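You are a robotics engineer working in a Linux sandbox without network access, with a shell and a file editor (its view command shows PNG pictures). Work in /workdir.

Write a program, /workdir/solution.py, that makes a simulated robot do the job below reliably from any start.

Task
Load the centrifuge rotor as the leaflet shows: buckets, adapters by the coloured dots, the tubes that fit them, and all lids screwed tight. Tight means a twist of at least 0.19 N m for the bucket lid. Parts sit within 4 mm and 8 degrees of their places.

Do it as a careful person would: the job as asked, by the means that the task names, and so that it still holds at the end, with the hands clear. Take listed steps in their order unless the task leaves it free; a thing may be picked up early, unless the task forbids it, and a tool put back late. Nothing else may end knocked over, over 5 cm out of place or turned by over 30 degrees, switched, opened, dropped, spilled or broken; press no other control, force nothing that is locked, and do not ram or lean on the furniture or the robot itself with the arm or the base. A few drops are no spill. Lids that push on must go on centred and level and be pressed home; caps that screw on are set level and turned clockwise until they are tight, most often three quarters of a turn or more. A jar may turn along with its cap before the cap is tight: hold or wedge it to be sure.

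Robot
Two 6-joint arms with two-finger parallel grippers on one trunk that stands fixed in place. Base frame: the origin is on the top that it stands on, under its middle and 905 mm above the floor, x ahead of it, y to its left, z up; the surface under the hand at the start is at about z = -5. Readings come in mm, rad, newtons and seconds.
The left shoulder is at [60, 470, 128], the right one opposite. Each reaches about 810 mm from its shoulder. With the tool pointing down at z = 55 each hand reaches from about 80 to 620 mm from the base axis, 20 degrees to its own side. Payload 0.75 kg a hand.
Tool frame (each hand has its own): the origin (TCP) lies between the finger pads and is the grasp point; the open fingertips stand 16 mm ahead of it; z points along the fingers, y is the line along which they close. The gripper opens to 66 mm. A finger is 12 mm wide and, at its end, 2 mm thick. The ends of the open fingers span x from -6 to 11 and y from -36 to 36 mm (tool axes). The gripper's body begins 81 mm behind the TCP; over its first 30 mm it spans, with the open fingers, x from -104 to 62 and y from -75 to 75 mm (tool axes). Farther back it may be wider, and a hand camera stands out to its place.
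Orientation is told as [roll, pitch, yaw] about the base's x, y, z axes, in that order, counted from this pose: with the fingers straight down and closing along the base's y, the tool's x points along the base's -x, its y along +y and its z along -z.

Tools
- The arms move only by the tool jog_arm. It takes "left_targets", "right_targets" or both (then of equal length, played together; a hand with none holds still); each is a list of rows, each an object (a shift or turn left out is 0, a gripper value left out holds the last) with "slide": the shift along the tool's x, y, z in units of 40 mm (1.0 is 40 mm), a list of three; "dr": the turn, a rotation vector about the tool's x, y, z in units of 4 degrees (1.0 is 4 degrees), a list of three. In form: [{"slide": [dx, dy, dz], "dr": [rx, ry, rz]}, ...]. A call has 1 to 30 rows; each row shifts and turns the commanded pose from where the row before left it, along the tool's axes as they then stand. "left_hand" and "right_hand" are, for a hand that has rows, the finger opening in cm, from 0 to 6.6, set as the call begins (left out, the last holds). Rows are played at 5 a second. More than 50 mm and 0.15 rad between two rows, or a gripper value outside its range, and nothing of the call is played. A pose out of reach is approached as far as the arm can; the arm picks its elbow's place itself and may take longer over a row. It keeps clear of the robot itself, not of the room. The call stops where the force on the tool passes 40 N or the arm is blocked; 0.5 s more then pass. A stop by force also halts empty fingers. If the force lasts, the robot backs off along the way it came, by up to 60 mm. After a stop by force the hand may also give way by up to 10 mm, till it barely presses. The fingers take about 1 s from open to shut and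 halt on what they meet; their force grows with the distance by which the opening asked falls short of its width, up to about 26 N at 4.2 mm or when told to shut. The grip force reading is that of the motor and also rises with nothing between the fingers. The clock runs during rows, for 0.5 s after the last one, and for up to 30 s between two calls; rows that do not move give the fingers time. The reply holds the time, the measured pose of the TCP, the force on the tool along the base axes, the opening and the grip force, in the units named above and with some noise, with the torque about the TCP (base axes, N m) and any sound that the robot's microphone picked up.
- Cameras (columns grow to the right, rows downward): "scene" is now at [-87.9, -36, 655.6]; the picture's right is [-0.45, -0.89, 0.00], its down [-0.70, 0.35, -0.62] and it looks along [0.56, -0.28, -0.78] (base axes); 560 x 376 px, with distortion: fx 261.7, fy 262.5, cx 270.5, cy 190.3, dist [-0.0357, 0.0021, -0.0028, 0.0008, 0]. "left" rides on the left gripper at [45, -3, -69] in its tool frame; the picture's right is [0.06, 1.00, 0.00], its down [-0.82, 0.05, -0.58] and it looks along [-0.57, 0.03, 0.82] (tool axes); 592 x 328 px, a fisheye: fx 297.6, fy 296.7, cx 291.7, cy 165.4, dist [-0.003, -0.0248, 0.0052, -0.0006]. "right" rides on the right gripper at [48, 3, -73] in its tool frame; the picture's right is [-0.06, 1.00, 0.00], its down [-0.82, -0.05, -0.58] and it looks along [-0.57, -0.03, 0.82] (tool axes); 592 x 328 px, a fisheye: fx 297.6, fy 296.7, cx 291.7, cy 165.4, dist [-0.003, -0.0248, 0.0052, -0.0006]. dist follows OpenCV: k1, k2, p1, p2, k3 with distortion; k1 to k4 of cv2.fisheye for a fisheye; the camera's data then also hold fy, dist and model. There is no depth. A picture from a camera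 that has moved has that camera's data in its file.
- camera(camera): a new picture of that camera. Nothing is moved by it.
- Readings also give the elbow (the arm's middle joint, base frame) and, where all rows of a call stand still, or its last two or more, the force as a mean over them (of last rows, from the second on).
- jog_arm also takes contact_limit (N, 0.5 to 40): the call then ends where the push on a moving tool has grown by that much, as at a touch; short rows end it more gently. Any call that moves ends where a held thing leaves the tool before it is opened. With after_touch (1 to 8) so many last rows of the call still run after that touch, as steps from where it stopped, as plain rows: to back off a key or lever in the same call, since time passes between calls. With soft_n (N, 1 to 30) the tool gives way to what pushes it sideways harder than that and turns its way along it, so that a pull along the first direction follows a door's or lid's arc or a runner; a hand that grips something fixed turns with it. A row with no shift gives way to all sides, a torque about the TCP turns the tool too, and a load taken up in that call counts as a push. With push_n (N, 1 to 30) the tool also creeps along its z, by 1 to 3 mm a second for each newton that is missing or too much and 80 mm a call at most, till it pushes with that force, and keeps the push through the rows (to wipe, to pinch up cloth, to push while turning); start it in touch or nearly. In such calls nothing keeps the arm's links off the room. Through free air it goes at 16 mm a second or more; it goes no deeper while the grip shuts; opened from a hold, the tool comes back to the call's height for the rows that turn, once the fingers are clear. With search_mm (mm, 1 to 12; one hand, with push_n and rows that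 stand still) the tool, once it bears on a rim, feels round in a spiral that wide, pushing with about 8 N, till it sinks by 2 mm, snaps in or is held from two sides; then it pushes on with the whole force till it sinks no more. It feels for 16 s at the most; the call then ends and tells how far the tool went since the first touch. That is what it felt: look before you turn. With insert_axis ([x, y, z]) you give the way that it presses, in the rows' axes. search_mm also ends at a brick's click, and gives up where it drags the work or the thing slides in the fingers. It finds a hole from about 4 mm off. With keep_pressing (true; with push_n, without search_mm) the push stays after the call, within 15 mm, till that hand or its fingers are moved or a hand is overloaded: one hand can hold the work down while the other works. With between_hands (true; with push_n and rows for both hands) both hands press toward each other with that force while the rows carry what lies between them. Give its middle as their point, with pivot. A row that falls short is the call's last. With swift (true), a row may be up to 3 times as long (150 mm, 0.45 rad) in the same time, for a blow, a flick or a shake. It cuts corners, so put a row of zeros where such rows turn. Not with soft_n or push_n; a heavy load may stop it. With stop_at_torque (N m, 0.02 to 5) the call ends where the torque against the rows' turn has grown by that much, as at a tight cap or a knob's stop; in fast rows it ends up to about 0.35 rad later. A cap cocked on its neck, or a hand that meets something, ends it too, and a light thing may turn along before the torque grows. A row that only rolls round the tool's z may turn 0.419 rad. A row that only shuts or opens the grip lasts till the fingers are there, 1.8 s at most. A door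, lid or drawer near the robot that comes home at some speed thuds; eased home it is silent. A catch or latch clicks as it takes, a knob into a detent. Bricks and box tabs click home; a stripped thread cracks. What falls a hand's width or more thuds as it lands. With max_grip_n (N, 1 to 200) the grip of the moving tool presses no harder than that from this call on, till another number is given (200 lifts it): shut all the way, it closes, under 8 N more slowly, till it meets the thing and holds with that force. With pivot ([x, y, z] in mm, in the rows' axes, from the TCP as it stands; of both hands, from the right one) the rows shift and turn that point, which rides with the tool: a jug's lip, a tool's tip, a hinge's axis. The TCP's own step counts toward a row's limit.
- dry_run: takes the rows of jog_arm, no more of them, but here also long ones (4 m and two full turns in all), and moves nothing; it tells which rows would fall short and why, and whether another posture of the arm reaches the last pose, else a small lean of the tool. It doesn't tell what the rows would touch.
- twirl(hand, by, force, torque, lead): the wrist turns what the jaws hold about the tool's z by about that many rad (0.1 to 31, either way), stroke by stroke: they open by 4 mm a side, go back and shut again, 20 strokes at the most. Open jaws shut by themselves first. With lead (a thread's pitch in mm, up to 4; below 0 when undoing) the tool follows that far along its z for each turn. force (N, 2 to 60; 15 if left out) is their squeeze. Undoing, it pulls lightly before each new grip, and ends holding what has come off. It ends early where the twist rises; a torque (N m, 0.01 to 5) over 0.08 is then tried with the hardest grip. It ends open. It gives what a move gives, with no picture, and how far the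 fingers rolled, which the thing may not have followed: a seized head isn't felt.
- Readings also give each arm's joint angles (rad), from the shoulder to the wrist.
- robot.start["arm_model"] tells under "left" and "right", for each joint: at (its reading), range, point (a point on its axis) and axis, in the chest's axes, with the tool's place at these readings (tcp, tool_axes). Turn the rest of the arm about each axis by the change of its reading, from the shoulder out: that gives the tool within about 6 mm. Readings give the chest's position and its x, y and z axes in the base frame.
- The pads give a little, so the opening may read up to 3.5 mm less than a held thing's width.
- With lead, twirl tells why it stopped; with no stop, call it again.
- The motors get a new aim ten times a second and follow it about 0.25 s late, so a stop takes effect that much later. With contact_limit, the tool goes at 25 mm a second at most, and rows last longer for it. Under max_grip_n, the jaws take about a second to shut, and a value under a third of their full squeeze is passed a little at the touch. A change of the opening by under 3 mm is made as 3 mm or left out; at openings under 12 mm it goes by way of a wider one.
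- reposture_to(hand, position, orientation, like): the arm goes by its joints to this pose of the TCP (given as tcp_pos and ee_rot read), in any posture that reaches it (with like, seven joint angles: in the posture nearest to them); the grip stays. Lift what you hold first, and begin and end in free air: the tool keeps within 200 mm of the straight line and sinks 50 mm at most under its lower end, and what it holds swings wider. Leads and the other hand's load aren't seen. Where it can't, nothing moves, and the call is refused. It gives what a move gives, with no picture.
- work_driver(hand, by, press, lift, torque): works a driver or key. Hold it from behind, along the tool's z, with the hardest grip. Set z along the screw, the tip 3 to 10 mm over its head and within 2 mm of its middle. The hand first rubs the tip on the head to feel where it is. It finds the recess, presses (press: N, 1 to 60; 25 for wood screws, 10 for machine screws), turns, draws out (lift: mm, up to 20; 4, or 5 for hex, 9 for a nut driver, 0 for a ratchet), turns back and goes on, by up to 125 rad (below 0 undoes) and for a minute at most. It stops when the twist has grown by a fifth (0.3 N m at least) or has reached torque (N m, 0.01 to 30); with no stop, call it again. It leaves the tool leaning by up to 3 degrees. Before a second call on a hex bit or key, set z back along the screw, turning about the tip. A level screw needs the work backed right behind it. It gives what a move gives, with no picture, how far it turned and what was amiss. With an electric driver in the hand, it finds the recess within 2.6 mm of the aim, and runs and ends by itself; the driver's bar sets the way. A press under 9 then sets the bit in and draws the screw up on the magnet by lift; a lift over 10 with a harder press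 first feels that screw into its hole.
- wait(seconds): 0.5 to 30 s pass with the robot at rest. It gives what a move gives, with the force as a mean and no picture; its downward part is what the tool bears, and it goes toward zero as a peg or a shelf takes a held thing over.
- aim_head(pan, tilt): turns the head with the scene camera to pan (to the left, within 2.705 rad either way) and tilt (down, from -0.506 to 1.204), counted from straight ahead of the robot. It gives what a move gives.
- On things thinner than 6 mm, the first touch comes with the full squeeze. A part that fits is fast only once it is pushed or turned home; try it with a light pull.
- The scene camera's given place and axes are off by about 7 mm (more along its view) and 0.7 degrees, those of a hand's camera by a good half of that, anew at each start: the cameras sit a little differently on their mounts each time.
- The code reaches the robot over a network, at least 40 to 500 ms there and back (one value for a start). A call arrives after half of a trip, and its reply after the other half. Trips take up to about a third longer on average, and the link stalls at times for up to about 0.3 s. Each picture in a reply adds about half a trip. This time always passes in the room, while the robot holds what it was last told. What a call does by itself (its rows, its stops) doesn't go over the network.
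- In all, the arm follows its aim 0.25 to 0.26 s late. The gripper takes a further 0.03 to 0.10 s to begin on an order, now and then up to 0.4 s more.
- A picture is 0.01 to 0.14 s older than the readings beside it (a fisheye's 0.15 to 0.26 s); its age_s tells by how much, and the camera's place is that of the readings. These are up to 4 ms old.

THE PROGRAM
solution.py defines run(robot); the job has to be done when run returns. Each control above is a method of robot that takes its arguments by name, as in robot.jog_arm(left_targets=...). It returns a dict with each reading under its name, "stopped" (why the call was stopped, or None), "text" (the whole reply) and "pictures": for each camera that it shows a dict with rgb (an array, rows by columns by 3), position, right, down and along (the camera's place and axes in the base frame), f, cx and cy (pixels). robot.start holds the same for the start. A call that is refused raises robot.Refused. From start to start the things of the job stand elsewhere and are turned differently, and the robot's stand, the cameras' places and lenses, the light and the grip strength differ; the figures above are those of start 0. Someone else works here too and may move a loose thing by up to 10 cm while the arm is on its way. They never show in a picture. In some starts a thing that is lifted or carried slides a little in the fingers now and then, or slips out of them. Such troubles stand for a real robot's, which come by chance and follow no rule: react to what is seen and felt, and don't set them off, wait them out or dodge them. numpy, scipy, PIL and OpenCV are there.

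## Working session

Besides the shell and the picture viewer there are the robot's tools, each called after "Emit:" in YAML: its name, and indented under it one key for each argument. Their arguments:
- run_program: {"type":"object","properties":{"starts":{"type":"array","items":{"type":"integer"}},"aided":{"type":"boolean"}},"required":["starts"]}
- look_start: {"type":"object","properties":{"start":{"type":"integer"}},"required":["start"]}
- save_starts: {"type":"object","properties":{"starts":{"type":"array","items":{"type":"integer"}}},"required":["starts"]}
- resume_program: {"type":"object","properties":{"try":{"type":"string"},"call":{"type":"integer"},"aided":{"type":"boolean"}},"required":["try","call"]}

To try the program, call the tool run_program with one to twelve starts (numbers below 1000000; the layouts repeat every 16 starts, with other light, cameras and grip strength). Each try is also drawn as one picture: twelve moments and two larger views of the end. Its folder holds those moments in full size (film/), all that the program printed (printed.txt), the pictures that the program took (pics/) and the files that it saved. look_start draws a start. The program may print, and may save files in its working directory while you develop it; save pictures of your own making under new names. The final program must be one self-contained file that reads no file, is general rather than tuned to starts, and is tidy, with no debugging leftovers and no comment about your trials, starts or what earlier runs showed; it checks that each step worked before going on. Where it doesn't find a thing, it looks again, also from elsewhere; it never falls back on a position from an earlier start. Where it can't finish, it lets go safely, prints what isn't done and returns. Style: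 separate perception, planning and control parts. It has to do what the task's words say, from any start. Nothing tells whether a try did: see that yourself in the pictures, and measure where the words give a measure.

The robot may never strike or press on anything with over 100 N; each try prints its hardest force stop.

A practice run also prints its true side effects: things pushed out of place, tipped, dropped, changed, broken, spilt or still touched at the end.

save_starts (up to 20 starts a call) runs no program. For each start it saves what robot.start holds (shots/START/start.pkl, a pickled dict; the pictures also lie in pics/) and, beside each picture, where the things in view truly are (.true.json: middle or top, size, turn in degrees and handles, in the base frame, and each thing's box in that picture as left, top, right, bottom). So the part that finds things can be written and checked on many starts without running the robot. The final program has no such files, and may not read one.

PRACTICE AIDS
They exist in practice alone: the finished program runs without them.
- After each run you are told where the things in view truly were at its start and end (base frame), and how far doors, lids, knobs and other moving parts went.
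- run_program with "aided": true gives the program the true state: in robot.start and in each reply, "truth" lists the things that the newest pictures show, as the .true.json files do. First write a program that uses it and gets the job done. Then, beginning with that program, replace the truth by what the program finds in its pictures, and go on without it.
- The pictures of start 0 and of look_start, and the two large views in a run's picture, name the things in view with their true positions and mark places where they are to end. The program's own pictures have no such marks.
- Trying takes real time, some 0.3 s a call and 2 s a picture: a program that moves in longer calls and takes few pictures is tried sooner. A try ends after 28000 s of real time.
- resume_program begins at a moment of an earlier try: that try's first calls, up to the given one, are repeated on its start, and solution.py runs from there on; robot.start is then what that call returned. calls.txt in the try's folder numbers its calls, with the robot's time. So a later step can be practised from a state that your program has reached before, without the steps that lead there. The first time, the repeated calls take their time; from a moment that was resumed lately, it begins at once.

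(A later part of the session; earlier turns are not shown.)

View /tmp/o.png

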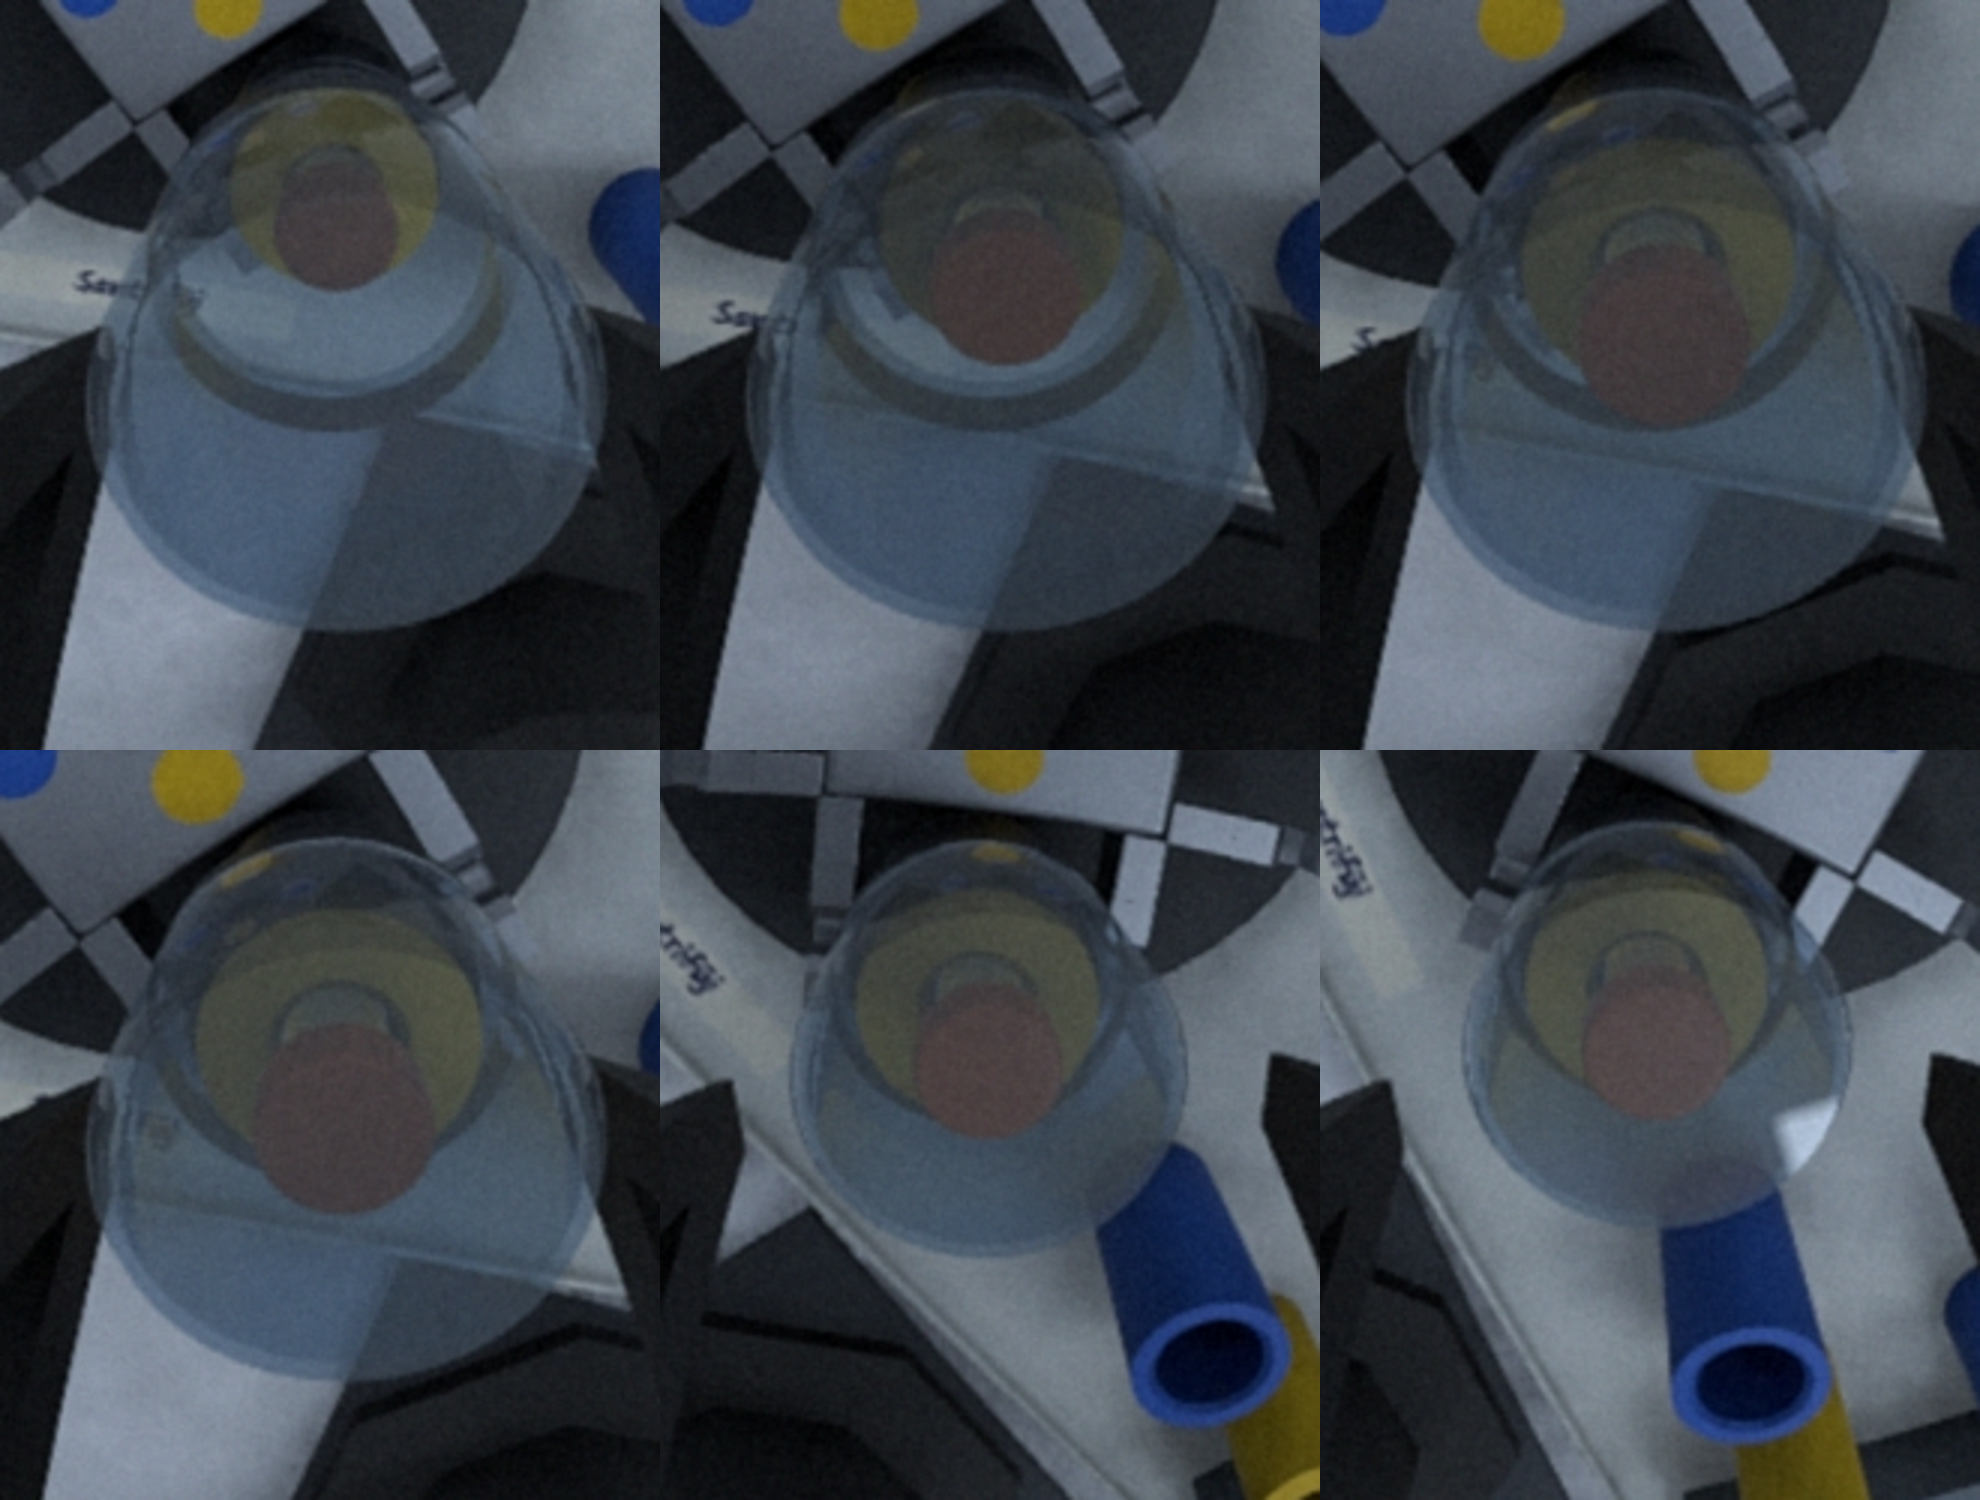

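```bash
cd /workdir && ls && wc -l src/*.py && cat mk.py
```

```text
dev
mk.py
pics
runs
shots
solution.py
src
src_v1
start0
tmp
  141 src/a_geometry.py
  145 src/b_parts.py
  523 src/c_perception.py
  281 src/d_planning.py
  157 src/e_control.py
  326 src/f_job.py
 1573 total
"""mk.py final | dev [state.pkl] [extra.py]"""
import sys,glob,base64,zlib
src=''.join(open(f).read() for f in sorted(glob.glob('/workdir/src/[a-z]_*.py')))
if sys.argv[1]=='dev':
    st=[a for a in sys.argv[2:] if a.endswith('.pkl')]
    src+='\n_STATE=%r\n'%(base64.b64encode(zlib.compress(open(st[0],'rb').read())) if st else None)+open('/workdir/dev/harness.py').read()+''.join(open(a).read() for a in sys.argv[2:] if a.endswith('.py'))
compile(src,'solution.py','exec');open('/workdir/solution.py','w').write(src);print(len(src.split('\n')),'lines')
```

```bash
cd /workdir && cat src/a_geometry.py src/b_parts.py
```

```text
"""Load a swing-out centrifuge rotor: buckets, adapters, tubes, then the lids, screwed tight.

Lengths are in mm and angles in rad; a pose is a 4x4 matrix. The world frame is the robot's
base frame with z = 0 on the tray. A part's own frame has its origin in the middle of its foot.
"""
from dataclasses import dataclass

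import cv2
import numpy as np
from scipy.linalg import block_diag
from scipy.spatial.transform import Rotation

# ======================================================================================
# Geometry
# ======================================================================================

UP = np.array([0.0, 0.0, 1.0])
DOWN = np.diag([-1.0, 1.0, -1.0])


def norm(vector):
    return np.linalg.norm(vector, axis=-1)


def unit(vector):
    vector = np.asarray(vector, float)
    return vector / (norm(vector)[..., None] + 1e-12)


def wrap(angle):
    return (angle + np.pi) % (2 * np.pi) - np.pi


def bearing(vector):
    return np.arctan2(vector[1], vector[0])


def rot_x(angle):
    c, s = np.cos(angle), np.sin(angle)
    return np.array([[1, 0, 0], [0, c, -s], [0, s, c]])


def rot_y(angle):
    c, s = np.cos(angle), np.sin(angle)
    return np.array([[c, 0, s], [0, 1, 0], [-s, 0, c]])


def rot_z(angle):
    c, s = np.cos(angle), np.sin(angle)
    return np.array([[c, -s, 0], [s, c, 0], [0, 0, 1]])


def make_pose(rotation=np.eye(3), position=(0, 0, 0)):
    pose = np.eye(4)
    pose[:3, :3], pose[:3, 3] = rotation, position
    return pose


def shift(x=0.0, y=0.0, z=0.0):
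    return make_pose(position=(x, y, z))


def spin(angle):
    return make_pose(rot_z(angle))


def inverse(pose):
    return make_pose(pose[:3, :3].T, -pose[:3, :3].T @ pose[:3, 3])


def apply(pose, points):
    return np.asarray(points, float) @ pose[:3, :3].T + pose[:3, 3]


def nudged(pose, step):
    """The pose shifted by step[:3] and turned about its own origin by step[3:]."""
    turn = cv2.Rodrigues(np.asarray(step[3:], float))[0]
    return make_pose(turn @ pose[:3, :3], pose[:3, 3] + step[:3])


def offset(pose, reference):
    """The step that nudges the reference onto the pose."""
    turn = Rotation.from_matrix(pose[:3, :3] @ reference[:3, :3].T).as_rotvec()
    return np.r_[pose[:3, 3] - reference[:3, 3], turn]


def step_map(rotation, lever):
    """Maps a small step to what it is at the end of the lever, then turns it by the rotation."""
    matrix = np.eye(6)
    matrix[:3, 3:] = np.cross(lever, np.eye(3))
    return np.kron(np.eye(2), rotation) @ matrix


def slant(pose, reference=np.eye(4)):
    """The angle between the z axes of two poses."""
    return np.arccos(np.clip(pose[:3, 2] @ reference[:3, 2], -1, 1))


def grid(*axes):
    return np.stack(np.meshgrid(*axes), -1).reshape(-1, len(axes))


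# ======================================================================================
# The robot's arms
# ======================================================================================

UPPER_ARM = np.array([59.55, 0.0, 300.0])
FOREARM = 300.0
HAND_LENGTH = 199.7
FLANGE = np.array([[0.0, 0, 1], [0, 1, 0], [-1, 0, 0]])
JOINT_MIN = np.array([-3.0, -1.3, 0.42, -2.6, 0.2, -2.98])
JOINT_MAX = np.array([3.0, 1.19, 2.9, 2.6, 2.16, 2.98])
SHOULDERS = {"left": np.array([60.0, 470, 128]), "right": np.array([60.0, -470, 128])}
FULL_OPENING = 66.0
FINGER_OUTLINE = np.array([[-34, 9, -70], [-2, 0, 16], [9, 0, 16], [9, 2, 16], [16, 18, -20],
                           [20, 22, -22], [21, 40, -22], [23, 48, -32], [30, 60, -70]])


def forward(joints):
    """The tool's pose as seen from the shoulder."""
    upper = rot_z(joints[0]) @ rot_y(joints[1])
    fore = upper @ rot_y(joints[2] - np.pi / 2)
    tool = fore @ rot_x(joints[3]) @ rot_y(joints[4]) @ rot_x(joints[5]) @ FLANGE
    return make_pose(tool, upper @ UPPER_ARM + fore[:, 0] * FOREARM + tool[:, 2] * HAND_LENGTH)


def backward(tool):
    """The joint angles for a tool pose; the elbow comes out straight if it is too far."""
    wrist = tool[:3, 3] - tool[:3, 2] * HAND_LENGTH
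    upper, kink = norm(UPPER_ARM), np.arctan2(UPPER_ARM[0], UPPER_ARM[2])
    cosine = (wrist @ wrist - upper ** 2 - FOREARM ** 2) / (2 * upper * FOREARM)
    bend = np.arccos(np.clip(cosine, -1, 1))
    waist = bearing(wrist)
    shoulder = (np.arctan2(norm(wrist[:2]), wrist[2]) - kink
                - np.arctan2(FOREARM * np.sin(bend), upper + FOREARM * np.cos(bend)))
    fore = rot_z(waist) @ rot_y(shoulder + bend + kink - np.pi / 2)
    hand = fore.T @ tool[:3, :3] @ FLANGE.T
    return np.array([waist, shoulder, bend + kink, np.arctan2(hand[1, 0], -hand[2, 0]),
                     np.arccos(np.clip(hand[0, 0], -1, 1)), np.arctan2(hand[0, 1], hand[0, 2])])


# ======================================================================================
# The parts
# ======================================================================================

DARKER, ANY, LIGHTER = -1, 0, 1
COLOUR_CUES = {"bright": 2, "orange": 3, "blue": 4, "yellow": 5}


@dataclass(frozen=True)
class Shape:
    """A round part. An edge's cue tells what the picture turns to on crossing it inward."""
    colour: str
    height: float
    barrels: tuple      # (bottom, top, radius); the first has the colour and is gripped
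    rings: tuple        # round edges: (height, radius, cue)
    walls: tuple        # side outlines: (bottom, top, radius, cue)

    @property
    def radius(self):
        return self.barrels[0][2]


def adapter_shape(colour, bore):
    own = COLOUR_CUES[colour]
    return Shape(colour, 90, ((3, 88.2, 21.5),),
                 ((90, 21.5, own), (88, bore, DARKER), (2.6, 21.3, own)), ((4, 88, 21.5, own),))


def tube_shape(cap, body, cone):
    orange, bright = COLOUR_CUES["orange"], COLOUR_CUES["bright"]
    return Shape("orange", 114.5, ((104, 114.5, cap), (cone, 104, body), (0, cone, body / 2)),
                 ((114.5, cap, orange), (104, cap, orange), (cone, body, bright)),
                 ((cone + 5, 100, body, bright),))


SHAPES = {
    "rotor": Shape("dark", 10.2, ((2, 10.2, 99.7),), ((10.2, 99.7, ANY), (1.7, 99.7, DARKER)), ()),
    "bucket": Shape("dark", 78, ((67, 78, 24.5), (3.1, 67, 25.6)),
                    ((78, 23.2, DARKER), (3.1, 25.6, ANY)), ((5, 64, 25.6, ANY),)),
    "blue adapter": adapter_shape("blue", 14.75),
    "yellow adapter": adapter_shape("yellow", 8.75),
    "wide tube": tube_shape(16.8, 13.8, 15),
    "slim tube": tube_shape(10.8, 7.8, 15.5),
    "lid": Shape("clear", 61.2, ((11.4, 61.2, 27.2), (0, 11.4, 28.6)),
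                 ((61.2, 27.2, ANY), (0, 28.6, DARKER), (11.4, 28.6, LIGHTER)),
                 ((14, 60, 27.2, ANY),)),
}
WANTED = {"rotor": 1, "blue adapter": 2, "yellow adapter": 2, "wide tube": 2, "slim tube": 2,
          "bucket": 4, "lid": 4}

PIN_HEIGHT, PIN_RADIUS, PIN_END = 45.7, 3.5, 35.6
HUB_HALF, HUB_TOP = 35.4, 67.3
DOT_PLACE, DOT_RADIUS = 24.0, 7.85
FORK_INNER, FORK_OUTER, FORK_END = 27.4, 36.6, 85.0
SLOT_PLACE = 68.0
RACK_FLOOR, RACK_TOP = 4.0, 40.0


def ring_edges(height, radius, cue, count, centre=(0, 0)):
    """Edge samples are rows of point, tangent, inward direction and cue."""
    angle = np.arange(count) * 2 * np.pi / count
    c, s, zero = np.cos(angle), np.sin(angle), np.zeros(count)
    return np.stack([centre[0] + radius * c, centre[1] + radius * s, zero + height,
                     -s, c, zero, -c, -s, zero, zero + cue], 1)


def line_edges(start, end, inward, cue, count):
    rest = np.r_[unit(np.subtract(end, start)), inward, cue]
    return np.hstack([np.linspace(start, end, count), np.tile(rest, (count, 1))])


def wall_edges(bottom, top, radius, cue, eye, count):
    spread = np.arccos(min(radius / (norm(eye[:2]) + 1e-9), 1))
    sides = [rot_z(bearing(eye) + sign * spread)[:, 0] for sign in (1, -1)]
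    return np.vstack([line_edges(side * radius + UP * bottom, side * radius + UP * top,
                                 -side, cue, count) for side in sides])


def moved_edges(pose, edges):
    turn = pose[:3, :3].T
    return np.hstack([apply(pose, edges[:, :3]), edges[:, 3:6] @ turn, edges[:, 6:9] @ turn,
                      edges[:, 9:]])


def pin_edges(eye):
    edges = []
    for sign in (1, -1):
        pin = make_pose(rot_x(sign * np.pi / 2), UP * PIN_HEIGHT)
        sides = wall_edges(28, PIN_END - 1, PIN_RADIUS, ANY, apply(inverse(pin), eye), 5)
        edges.append(moved_edges(pin, np.vstack([sides, ring_edges(PIN_END, PIN_RADIUS, ANY, 8)])))
    return np.vstack(edges)


def hub_edges():
    quarter = [ring_edges(HUB_TOP + 0.3, DOT_RADIUS, ANY, 16, (DOT_PLACE, 0)),
               line_edges((HUB_HALF, -23, HUB_TOP), (HUB_HALF, 23, HUB_TOP), (-1, 0, 0), LIGHTER, 9)]
    for y, inward in ((FORK_INNER, 1), (FORK_OUTER, -1), (-FORK_INNER, -1), (-FORK_OUTER, 1)):
        quarter.append(line_edges((41, y, HUB_TOP), (56, y, HUB_TOP), (0, inward, 0), LIGHTER, 4))
    return np.vstack([moved_edges(spin(k * np.pi / 2), np.vstack(quarter)) for k in range(4)])


HUB_EDGES = hub_edges()
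HUB_BOXES = [(30, HUB_TOP, -HUB_HALF, HUB_HALF, -HUB_HALF, HUB_HALF)] + [
    (42, HUB_TOP, *box) for band in ((FORK_INNER, FORK_OUTER), (-FORK_OUTER, -FORK_INNER))
    for box in ((-FORK_END, FORK_END, *band), (*band, -FORK_END, FORK_END))]


def edges_of(kind, eye):
    """All edge samples of a part as seen from the eye, both in the part's frame."""
    shape = SHAPES[kind]
    edges = [ring_edges(*ring, int(36 + 0.7 * ring[1])) for ring in shape.rings]
    if shape.colour != "dark" and eye[2] > shape.height:
        # The near half of the top's rim is a mere crease and hardly shows.
        edges[0] = edges[0][((edges[0][:, :3] - eye) * edges[0][:, 6:9]).sum(1) < 0]
    edges += [wall_edges(*wall, eye, 12) for wall in shape.walls]
    if kind == "bucket":
        edges.append(pin_edges(eye))
    if kind == "rotor":
        edges.append(HUB_EDGES)
    return np.vstack(edges)


def hidden_by(kind, points, eye, margin):
    """Which of the points the part, swollen by the margin, hides from the eye."""
    ray = eye - points + 1e-9

    def slab(axis, low, high):
        ends = (np.array([[low - margin], [high + margin]]) - points[:, axis]) / ray[:, axis]
        return ends.min(0), ends.max(0)

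    def disc(radius):
        a, b = (ray[:, :2] ** 2).sum(1), (ray[:, :2] * points[:, :2]).sum(1)
        c = (points[:, :2] ** 2).sum(1) - (radius + margin) ** 2
        root = np.sqrt(np.maximum(b * b - a * c, 0))
        return (-b - root) / a, (-b + root) / a

    solids = [(slab(2, bottom, top), disc(radius)) for bottom, top, radius in SHAPES[kind].barrels]
    if kind == "rotor":
        solids += [(slab(2, *box[:2]), slab(0, *box[2:4]), slab(1, *box[4:])) for box in HUB_BOXES]
    hidden = np.zeros(len(points), bool)
    for spans in map(np.array, solids):
        hidden |= np.maximum(spans[:, 0].max(0), 0) < np.minimum(spans[:, 1].min(0), 1)
    return hidden
```

```bash
cd /workdir && sed -n 1,420p src/c_perception.py
```

```text
# ======================================================================================
# Perception
# ======================================================================================


class Lens:
    """Maps points in a camera's frame to pixels."""

    def __init__(self, picture):
        self.focal = np.array([picture["f"], picture.get("fy", picture["f"])])
        self.centre = np.array([picture["cx"], picture["cy"]])
        self.terms = np.r_[picture.get("dist", ()), np.zeros(5)]
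        self.fisheye = picture.get("model") == "fisheye"

    def project(self, points):
        k = self.terms
        if self.fisheye:
            radius = np.hypot(points[..., 0], points[..., 1]) + 1e-9
            angle = np.arctan2(radius, points[..., 2])
            a2 = np.minimum(angle ** 2, 2.2)
            bent = angle * (1 + a2 * (k[0] + a2 * (k[1] + a2 * (k[2] + a2 * k[3]))))
            flat = points[..., :2] * (bent / radius)[..., None]
        else:
            depth = np.maximum(points[..., 2], 1)
            x, y = points[..., 0] / depth, points[..., 1] / depth
            r2 = np.minimum(x * x + y * y, 4)
            gain = 1 + r2 * (k[0] + r2 * (k[1] + r2 * k[4]))
            flat = np.stack([x * gain + 2 * k[2] * x * y + k[3] * (r2 + 2 * x * x),
                             y * gain + 2 * k[3] * x * y + k[2] * (r2 + 2 * y * y)], -1)
        return flat * self.focal + self.centre


def sample(image, pixels):
    """The image's values at pixels given in an array of any shape."""
    shape = pixels.shape[:-1]
    table = pixels.reshape(-1, shape[-1], 2).astype(np.float32)
    values = cv2.remap(image, table, None, cv2.INTER_LINEAR, borderMode=cv2.BORDER_REPLICATE)
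    return values.reshape(shape + image.shape[2:])


def ramp(value, low, high):
    return np.clip((value - low) / (high - low), 0, 1)


def likeness(rgb, colour):
    """How much white-balanced pixels look like the named colour, from 0 to 1."""
    red, green, blue = np.moveaxis(np.log(rgb + 8), -1, 0)
    grey = rgb.mean(-1)
    if colour == "bright":
        return ramp(grey, 30, 55)
    if colour == "yellow":
        return ramp(green - blue, 0.15, 0.7) * ramp(red - green, 0.5, 0.35)
    if colour == "orange":
        return ramp(red - green, 0.2, 0.5)
    if colour == "blue":
        return ramp(blue - red, 0.3, 0.8) * ramp(grey, 5, 15)
    plain = ramp(np.abs(blue - red), 0.7, 0.45)
    if colour == "dark":
        return ramp(grey, 100, 45) * np.maximum(plain, ramp(grey, 25, 15))
    return ramp(blue - red, -0.1, -0.01) * ramp(grey, 25, 45) * plain


def step_strength(step, outside, inside, cues):
    """How strongly colour steps, and the colours on both sides of them, agree with their cues."""
    strength = np.where(np.abs(cues) == 1, cues * step.sum(-1) / np.sqrt(3), norm(step))
    for colour, cue in COLOUR_CUES.items():
        these = np.broadcast_to(cues == cue, strength.shape)
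        if these.any():
            gain = likeness(inside[these], colour) - (colour != "bright") * likeness(outside[these], colour)
            strength[these] *= ramp(gain, 0.02, 0.15)
    return strength


@dataclass
class Outline:
    """Visible edge samples: points in the camera's frame, their pixels and inward normals."""
    points: np.ndarray
    pixels: np.ndarray
    normals: np.ndarray
    cues: np.ndarray


@dataclass
class Fit:
    """A part's pose in the camera's frame, and how many of how many edge samples bear it out."""
    seen_at: np.ndarray
    match: float = 0.0
    count: int = 0

    @property
    def support(self):
        return self.count * (self.match - 0.45)


class View:
    """One picture, white-balanced, with the rig and the reading that it was taken at."""

    def __init__(self, picture, rig, reading, opening=None):
        self.lens, self.rig, self.reading = Lens(picture), rig, reading
        image = cv2.GaussianBlur(np.asarray(picture["rgb"], np.float32), (0, 0), 0.7)
        some = image[::4, ::4].reshape(-1, 3)
        white = np.median(some[some.sum(1) >= np.percentile(some.sum(1), 60)], 0)
        self.image = image * (140 / (white + 1))
        self.grain = np.percentile(norm(self.image[::4, 2::4] - self.image[::4, :-2:4]), 40) / 2
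        self.blurred = {}
        rows, columns = np.indices(image.shape[:2])
        self.usable = np.zeros(image.shape[:2], np.uint8)
        self.usable[4:-4, 4:-4] = 1
        if self.lens.fisheye:
            radius = np.hypot(columns - self.lens.centre[0], rows - self.lens.centre[1])
            self.usable[radius > image.shape[1] / 2] = 0
        if opening is not None:
            self._blank_fingers(opening)

    def _blank_fingers(self, opening):
        outline = np.vstack(np.linspace(FINGER_OUTLINE, np.roll(FINGER_OUTLINE, -1, 0), 8, axis=1))
        for side in (1, -1):
            finger = apply(inverse(self.rig.mount()), (outline + [0, opening / 2, 0]) * [1, side, 1])
            polygon = [np.round(self.lens.project(finger)).astype(np.int32)]
            cv2.fillPoly(self.usable, polygon, 0)
            cv2.polylines(self.usable, polygon, True, 0, 7)

    def outline(self, thing, seen_at, others=(), edges=None):
        """The visible edges of a thing; others are (kind, pose) pairs, all in the camera's frame."""
        eye = inverse(seen_at)[:3, 3]
        edges = edges_of(thing.kind, eye) if edges is None else edges
        edges = edges[(edges[:, 2] >= thing.sunk) & ~hidden_by(thing.kind, edges[:, :3], eye, -0.3)]
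        edges = moved_edges(seen_at, edges)
        if len(edges):
            edges = edges[sample(self.usable, self.lens.project(edges[:, :3])) > 0]
        for other, pose in others if len(edges) else ():
            back = inverse(pose)
            edges = edges[~hidden_by(other, apply(back, edges[:, :3]), back[:3, 3], 1.0)]
        points = edges[:, :3]
        pixels = self.lens.project(points)
        normals = unit((self.lens.project(points + 0.1 * edges[:, 3:6]) - pixels)[:, ::-1] * [-1, 1])
        inward = self.lens.project(points + 0.1 * edges[:, 6:9]) - pixels
        normals *= np.where((inward * normals).sum(1) < 0, -1, 1)[:, None]
        return Outline(points, pixels, normals, edges[:, 9])

    def contrast(self, pixels, normals, cues, blur):
        """How well the picture bears out edges at these pixels, from 0 to 1 for each."""
        if blur not in self.blurred:
            self.blurred[blur] = cv2.GaussianBlur(self.image, (0, 0), blur)
        outer, inner = (sample(self.blurred[blur], pixels + way * blur * normals) for way in (-1.5, 1.5))
        strength = np.maximum(step_strength(inner - outer, outer, inner, cues), 0) / np.sqrt(2 * (outer + inner).mean(-1) + 1)
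        return strength / (strength + 1.5) * sample(self.usable, pixels)

    def align(self, outlines, origin, covariance):
        """The likely rigid motion about the origin that best lays the outlines on the picture."""
        points, normals, cues = (np.concatenate([getattr(o, name) for o in outlines])
                                 for name in ("points", "normals", "cues"))
        some = slice(None, None, len(points) // 160 + 1)
        values, vectors = np.linalg.eigh(covariance)
        root = vectors * np.sqrt(np.maximum(values, 0))
        random = np.random.default_rng(0)
        best = np.zeros((1, 6))
        for count, spread, blur in ((1500, 1.2, 3.0), (600, 0.35, 2.0), (400, 0.15, 1.3), (300, 0.07, 1.0)):
            draws = best[random.integers(len(best), size=count)] + spread * random.normal(size=(count, 6))
            draws = np.vstack([best, np.zeros(6), draws])
            steps = draws @ root.T
            turns = Rotation.from_rotvec(steps[:, 3:]).as_matrix().transpose(0, 2, 1)
            moved = (points[some] - origin) @ turns + (origin + steps[:, None, :3])
            score = self.contrast(self.lens.project(moved), normals[some], cues[some], blur).mean(1)
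            best = draws[np.argsort(0.002 * (draws ** 2).sum(1) - score)[:8]]
        return nudged(shift(*origin), root @ best[0]) @ shift(*-origin)

    def nearest_edges(self, outline, reach):
        """For each sample, the distance along its normal to an edge, and that edge's weight."""
        steps = np.arange(-reach - 3, reach + 3.01, 0.5)
        line = outline.pixels[:, None] + outline.normals[:, None] * steps[:, None]
        along = (outline.normals[:, ::-1] * [-1, 1])[:, None]
        profile = sum(sample(self.image, line + along * a) for a in (-1.5, -0.5, 0.5, 1.5)) / 4
        strength = step_strength((profile[:, 7:-4] - profile[:, 4:-7]) / 1.5, profile[:, :-11], profile[:, 11:],
                                 outline.cues[:, None])
        places = (steps[8:-5] + steps[5:-8]) / 2
        before, here, after = strength[:, :-2], strength[:, 1:-1], strength[:, 2:]
        peaks = np.where((here >= before) & (here > after), here * np.exp(-(places / reach) ** 2), 0)
        best = np.arange(len(peaks)), peaks.argmax(1)
        bend = np.minimum(before[best] - 2 * here[best] + after[best], -1e-9)
        distance = places[best[1]] + 0.25 * np.clip((before[best] - after[best]) / bend, -1, 1)
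        floor = 0.7 + 1.2 * self.grain
        found = outline.pixels + outline.normals * distance[:, None]
        askew = norm(sample(self.image, found + 1.5 * along[:, 0]) - sample(self.image, found - 1.5 * along[:, 0]))
        parallel = ramp(askew / 3 / (np.abs(here[best]) + floor), 0.5, 0.25)
        return distance, ramp(here[best], floor, floor + 3) * parallel * (peaks[best] > 0)

    def evidence(self, outline, seen_at, reach):
        """What the edges say about a part's pose: information, pull and the share that matches."""
        distance, weight = self.nearest_edges(outline, reach)
        slope = np.stack([((self.lens.project(outline.points + 0.01 * axis) - outline.pixels)
                           * outline.normals).sum(1) / 0.01 for axis in np.eye(3)], 1)
        rows = np.hstack([slope, np.cross(outline.points - seen_at[:3, 3], slope)])
        weighted = rows * (weight / (1 + (3.5 * distance / reach) ** 2) / 0.7 ** 2)[:, None]
        information, pull = rows.T @ weighted, weighted.T @ distance
        middle = outline.points.mean(0)
        blur = block_diag(np.eye(3) * (0.1 + 0.001 * norm(middle)) ** 2
                          + np.outer(middle, middle) * 0.007 ** 2, np.eye(3) * 0.004 ** 2)
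        to_origin = step_map(np.eye(3), seen_at[:3, 3] - middle)
        soften = np.linalg.inv(np.eye(6) + information @ to_origin @ blur @ to_origin.T)
        return soften @ information, soften @ pull, np.mean(weight * (np.abs(distance) < 1.3))

    def fit(self, thing, seen_at, covariance, others):
        """Fit one thing to the edges near it."""
        start = seen_at
        for reach in (6, 4, 2.5, 2):
            outline = self.outline(thing, seen_at, others)
            if len(outline.cues) < 20:
                return Fit(start)
            information, pull, match = self.evidence(outline, seen_at, reach)
            pull = pull + information @ offset(seen_at, start)
            seen_at = nudged(start, np.linalg.solve(np.eye(6) + covariance @ information, covariance @ pull))
        return Fit(seen_at, match, len(outline.cues))

    def silhouette_scores(self, kind, camera, feet, axes):
        """How well the part's colour fills its silhouette, for many places and axes at once."""
        bottom, top, radius = SHAPES[kind].barrels[0]
        bottom = bottom if kind.endswith("tube") else 0
        middles = feet + axes * (bottom + top) / 2
        to_eye = camera[:3, 3] - middles
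        axes = axes * np.where((to_eye * axes).sum(1) < 0, -1, 1)[:, None]
        across = unit(np.cross(axes, to_eye))
        frames = np.stack([np.cross(across, axes), across, axes], 1)
        arc, wall = np.linspace(-1.3, 1.3, 7), np.linspace(-0.8, 0.8, 4)
        angle = np.r_[arc, arc + np.pi, np.full(4, 1.5), np.full(4, -1.5)]
        pattern = np.stack([np.cos(angle), np.sin(angle), np.r_[-np.ones(7), np.ones(7), wall, wall]], 1)
        band = np.maximum(1.3 * norm(to_eye) / self.lens.focal[0], 3.5)[:, None, None]

        def look(sizes):
            pixels = self.lens.project(apply(inverse(camera), middles[:, None] + (pattern * sizes) @ frames))
            return sample(self.image, pixels), sample(self.usable, pixels)

        size, colour = np.array([radius, radius, (top - bottom) / 2]), SHAPES[kind].colour
        (inner, _), (outer, usable), (core, _) = look(size - band), look(size + band), look(size / 2)
        if colour == "clear":
            step = likeness(inner, colour) * ramp(norm(inner - outer), 6, 26) - 0.45
        else:
            step = likeness(inner, colour) - likeness(outer, colour)
        return (step * usable).mean(1) * np.sqrt(likeness(core, colour).mean(1))

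    def pin_turn(self, bucket, seen_at, others):
        """The turn of a bucket about its axis that puts its pins where the picture shows them."""
        turns, scores = np.radians(np.arange(-90, 90, 3)), []
        for turn in turns:
            pose = seen_at @ spin(turn)
            pins = self.outline(bucket, pose, others, pin_edges(inverse(pose)[:3, 3]))
            distance, weight = self.nearest_edges(pins, 2.5) if len(pins.cues) else (0, 0)
            scores.append(np.sum(weight * np.exp(-np.square(distance) / 2) - 0.25))
        return turns[np.argmax(scores - np.minimum(10 * np.abs(turns), 1.5))]


class HeadRig:
    """The scene camera; its values are how far it truly sits from its given place."""
    DOUBT = np.array([7, 7, 12, 0.012, 0.012, 0.012])
    DRIFT = np.array([0.5, 0.5, 0.5, 0.001, 0.001, 0.001])

    def __init__(self):
        self.values = np.zeros(6)
        self.slots = None

    def camera(self, reading, change=0.0):
        return reading @ nudged(np.eye(4), self.values + change)


class HandRig:
    """An arm with its camera; its values are the errors of joints, base, camera mount and tool."""
    DOUBT = np.repeat([0.012, 0.045, 6, 0.006, 3.5, 0.005, 0.5, 0.002], 3)
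    DRIFT = np.repeat([1e-4, 2e-4, 0.05, 1e-4, 0.02, 2e-5, 0, 0], 3)
    SAG = slice(18, 24)

    def __init__(self, shoulder, given_mount):
        self.shoulder, self.given_mount = shoulder, given_mount
        self.values = np.zeros(24)
        self.slots = None

    def mount(self, change=0.0):
        return nudged(self.given_mount, (self.values + change)[12:18])

    def tool(self, joints, change=0.0):
        values = self.values + change
        base = nudged(shift(*self.shoulder), values[6:12])
        return nudged(base @ forward(joints + values[:6]), values[self.SAG])

    def camera(self, joints, change=0.0):
        return self.tool(joints, change) @ self.mount(change)

    def joints(self, tool):
        """The joint readings at which the tool truly has this pose."""
        base = nudged(shift(*self.shoulder), self.values[6:12])
        return backward(inverse(base) @ nudged(tool, -self.values[self.SAG])) - self.values[:6]

    def reaches(self, tool, spare=0.0):
        joints = self.joints(tool)
        return bool(np.all(joints > JOINT_MIN + spare) and np.all(joints < JOINT_MAX - spare / 3))


class Thing:
    """A part on the bench, in the hand or in the rotor."""

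    def __init__(self, kind, pose=None, slots=None):
        self.kind, self.shape, self.pose, self.slots = kind, SHAPES[kind], pose, slots
        self.is_tube = kind.endswith("tube")
        self.sunk = (RACK_TOP - RACK_FLOOR) * self.is_tube      # how much of its lower end is out of sight
        self.held = False
        self.seated = False
        self.lost = False

    @property
    def top(self):
        return apply(self.pose, UP * self.shape.height)

    @property
    def middle(self):
        return apply(self.pose, UP * self.shape.height / 2)


class World:
    """Estimates the poses of the things and the errors of the rigs together (a Kalman filter)."""
    MATCH = 0.3

    def __init__(self, rigs):
        self.covariance = np.zeros((0, 0))
        self.things = []
        for rig in rigs:
            rig.slots = self._allot(rig.DOUBT)

    def _allot(self, doubt):
        first = len(self.covariance)
        self.covariance = block_diag(self.covariance, np.diag(np.square(doubt)))
        return np.arange(first, first + len(doubt))

    def _forget(self, slots, covariance):
        self.covariance[slots] = self.covariance[:, slots] = 0
        self.covariance[np.ix_(slots, slots)] = covariance

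    def of_kind(self, kind):
        return [thing for thing in self.things if thing.kind == kind]

    def add(self, kind, pose):
        thing = Thing(kind, pose, self._allot(np.ones(6)))
        self.things.append(thing)
        return thing

    def loosen(self, thing, doubt, frame=None):
        """Trust the thing's pose only to within the doubt, given along and about the frame's axes."""
        frame = shift(*thing.pose[:3, 3]) if frame is None else frame
        spread = step_map(frame[:3, :3], apply(inverse(frame), thing.pose[:3, 3])) * doubt
        self._forget(thing.slots, spread @ spread.T)

    def widen(self, thing, doubt):
        self.covariance[thing.slots, thing.slots] += np.square(doubt)

    def loosen_standing(self, thing, distance):
        lean = 0.006 if thing.is_tube else 0.001
        self.loosen(thing, [distance, distance, 0.3, lean, lean, 0.08])

    def _in_camera(self, view, change):
        """The things' poses in the camera's frame if the estimate were changed so."""
        back = inverse(view.rig.camera(view.reading, change[view.rig.slots]))
        riding = inverse(view.rig.camera(view.reading))
        return {thing: (riding if thing.held else back) @ nudged(thing.pose, change[thing.slots])
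                for thing in self.things}

    @staticmethod
    def _camera_slope(view, change):
        camera = view.rig.camera(view.reading, change)
        return camera, np.stack([offset(view.rig.camera(view.reading, change + 1e-5 * axis), camera) / 1e-5
                                 for axis in np.eye(len(change))], 1)

    @staticmethod
    def _in_front(thing, seen_at):
        """The other things that may hide some of this one."""
        def cone(body):
            middle = apply(seen_at[body], UP * body.shape.height / 2)
            size = np.hypot(body.shape.radius + 10, body.shape.height / 2)
            return unit(middle), np.arcsin(min(size / norm(middle), 1))

        axis, width = cone(thing)
        cones = {other: cone(other) for other in seen_at if other is not thing}
        return [(other.kind, seen_at[other]) for other, (towards, wide) in cones.items()
                if towards @ axis > np.cos(width + wide)]

    def _outlines(self, view, seen_at, things):
        outlines = {thing: view.outline(thing, seen_at[thing], self._in_front(thing, seen_at))
                    for thing in things}
        return {thing: outline for thing, outline in outlines.items() if len(outline.cues) >= 20}

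    def _first_guess(self, view, sought):
        """Lay the outlines roughly on the picture where the estimate is too unsure to follow edges."""
        rig = view.rig
        seen_at = self._in_camera(view, np.zeros(len(self.covariance)))
        camera, slope = self._camera_slope(view, 0 * rig.values)
        into_camera = step_map(camera[:3, :3].T, np.zeros(3))
        slope = into_camera @ slope
        doubt = slope @ self.covariance[np.ix_(rig.slots, rig.slots)] @ slope.T
        if np.trace(doubt[3:, 3:]) > 0.012 ** 2 or np.trace(doubt[:3, :3]) > 3.0 ** 2:
            outlines = self._outlines(view, seen_at, [t for t in self.things if not t.held])
            if outlines:
                motion = view.align(outlines.values(), np.zeros(3), doubt)
                seen_at = {thing: pose if thing.held else motion @ pose for thing, pose in seen_at.items()}
        for thing, outline in self._outlines(view, seen_at, sought).items():
            doubt = into_camera @ self.covariance[np.ix_(thing.slots, thing.slots)] @ into_camera.T
            guesses = (seen_at[thing], view.align([outline], seen_at[thing][:3, 3], doubt) @ seen_at[thing])
            near, far = (view.fit(thing, guess, doubt, self._in_front(thing, seen_at)) for guess in guesses)
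            seen_at[thing] = (far if far.support > near.support + 3 else near).seen_at
        return seen_at

    def _weigh(self, view, evidence, seen_at, change):
        """One Gauss-Newton step on the estimate's change; also gives the covariance after it."""
        rig, size = view.rig, len(change)
        camera, slope = self._camera_slope(view, change[rig.slots])
        expected = self._in_camera(view, change)
        information, pull = np.zeros((size, size)), np.zeros(size)
        for thing, (weight, towards, _) in evidence.items():
            by_rig = -step_map(camera[:3, :3].T, camera[:3, :3] @ expected[thing][:3, 3]) @ slope
            rows = np.hstack([by_rig * (not thing.held), step_map(camera[:3, :3].T, np.zeros(3))])
            slots = np.r_[rig.slots, thing.slots]
            miss = offset(expected[thing], seen_at[thing]) - rows @ change[slots]
            information[np.ix_(slots, slots)] += rows.T @ weight @ rows
            pull[slots] += rows.T @ (towards - weight @ miss)
```

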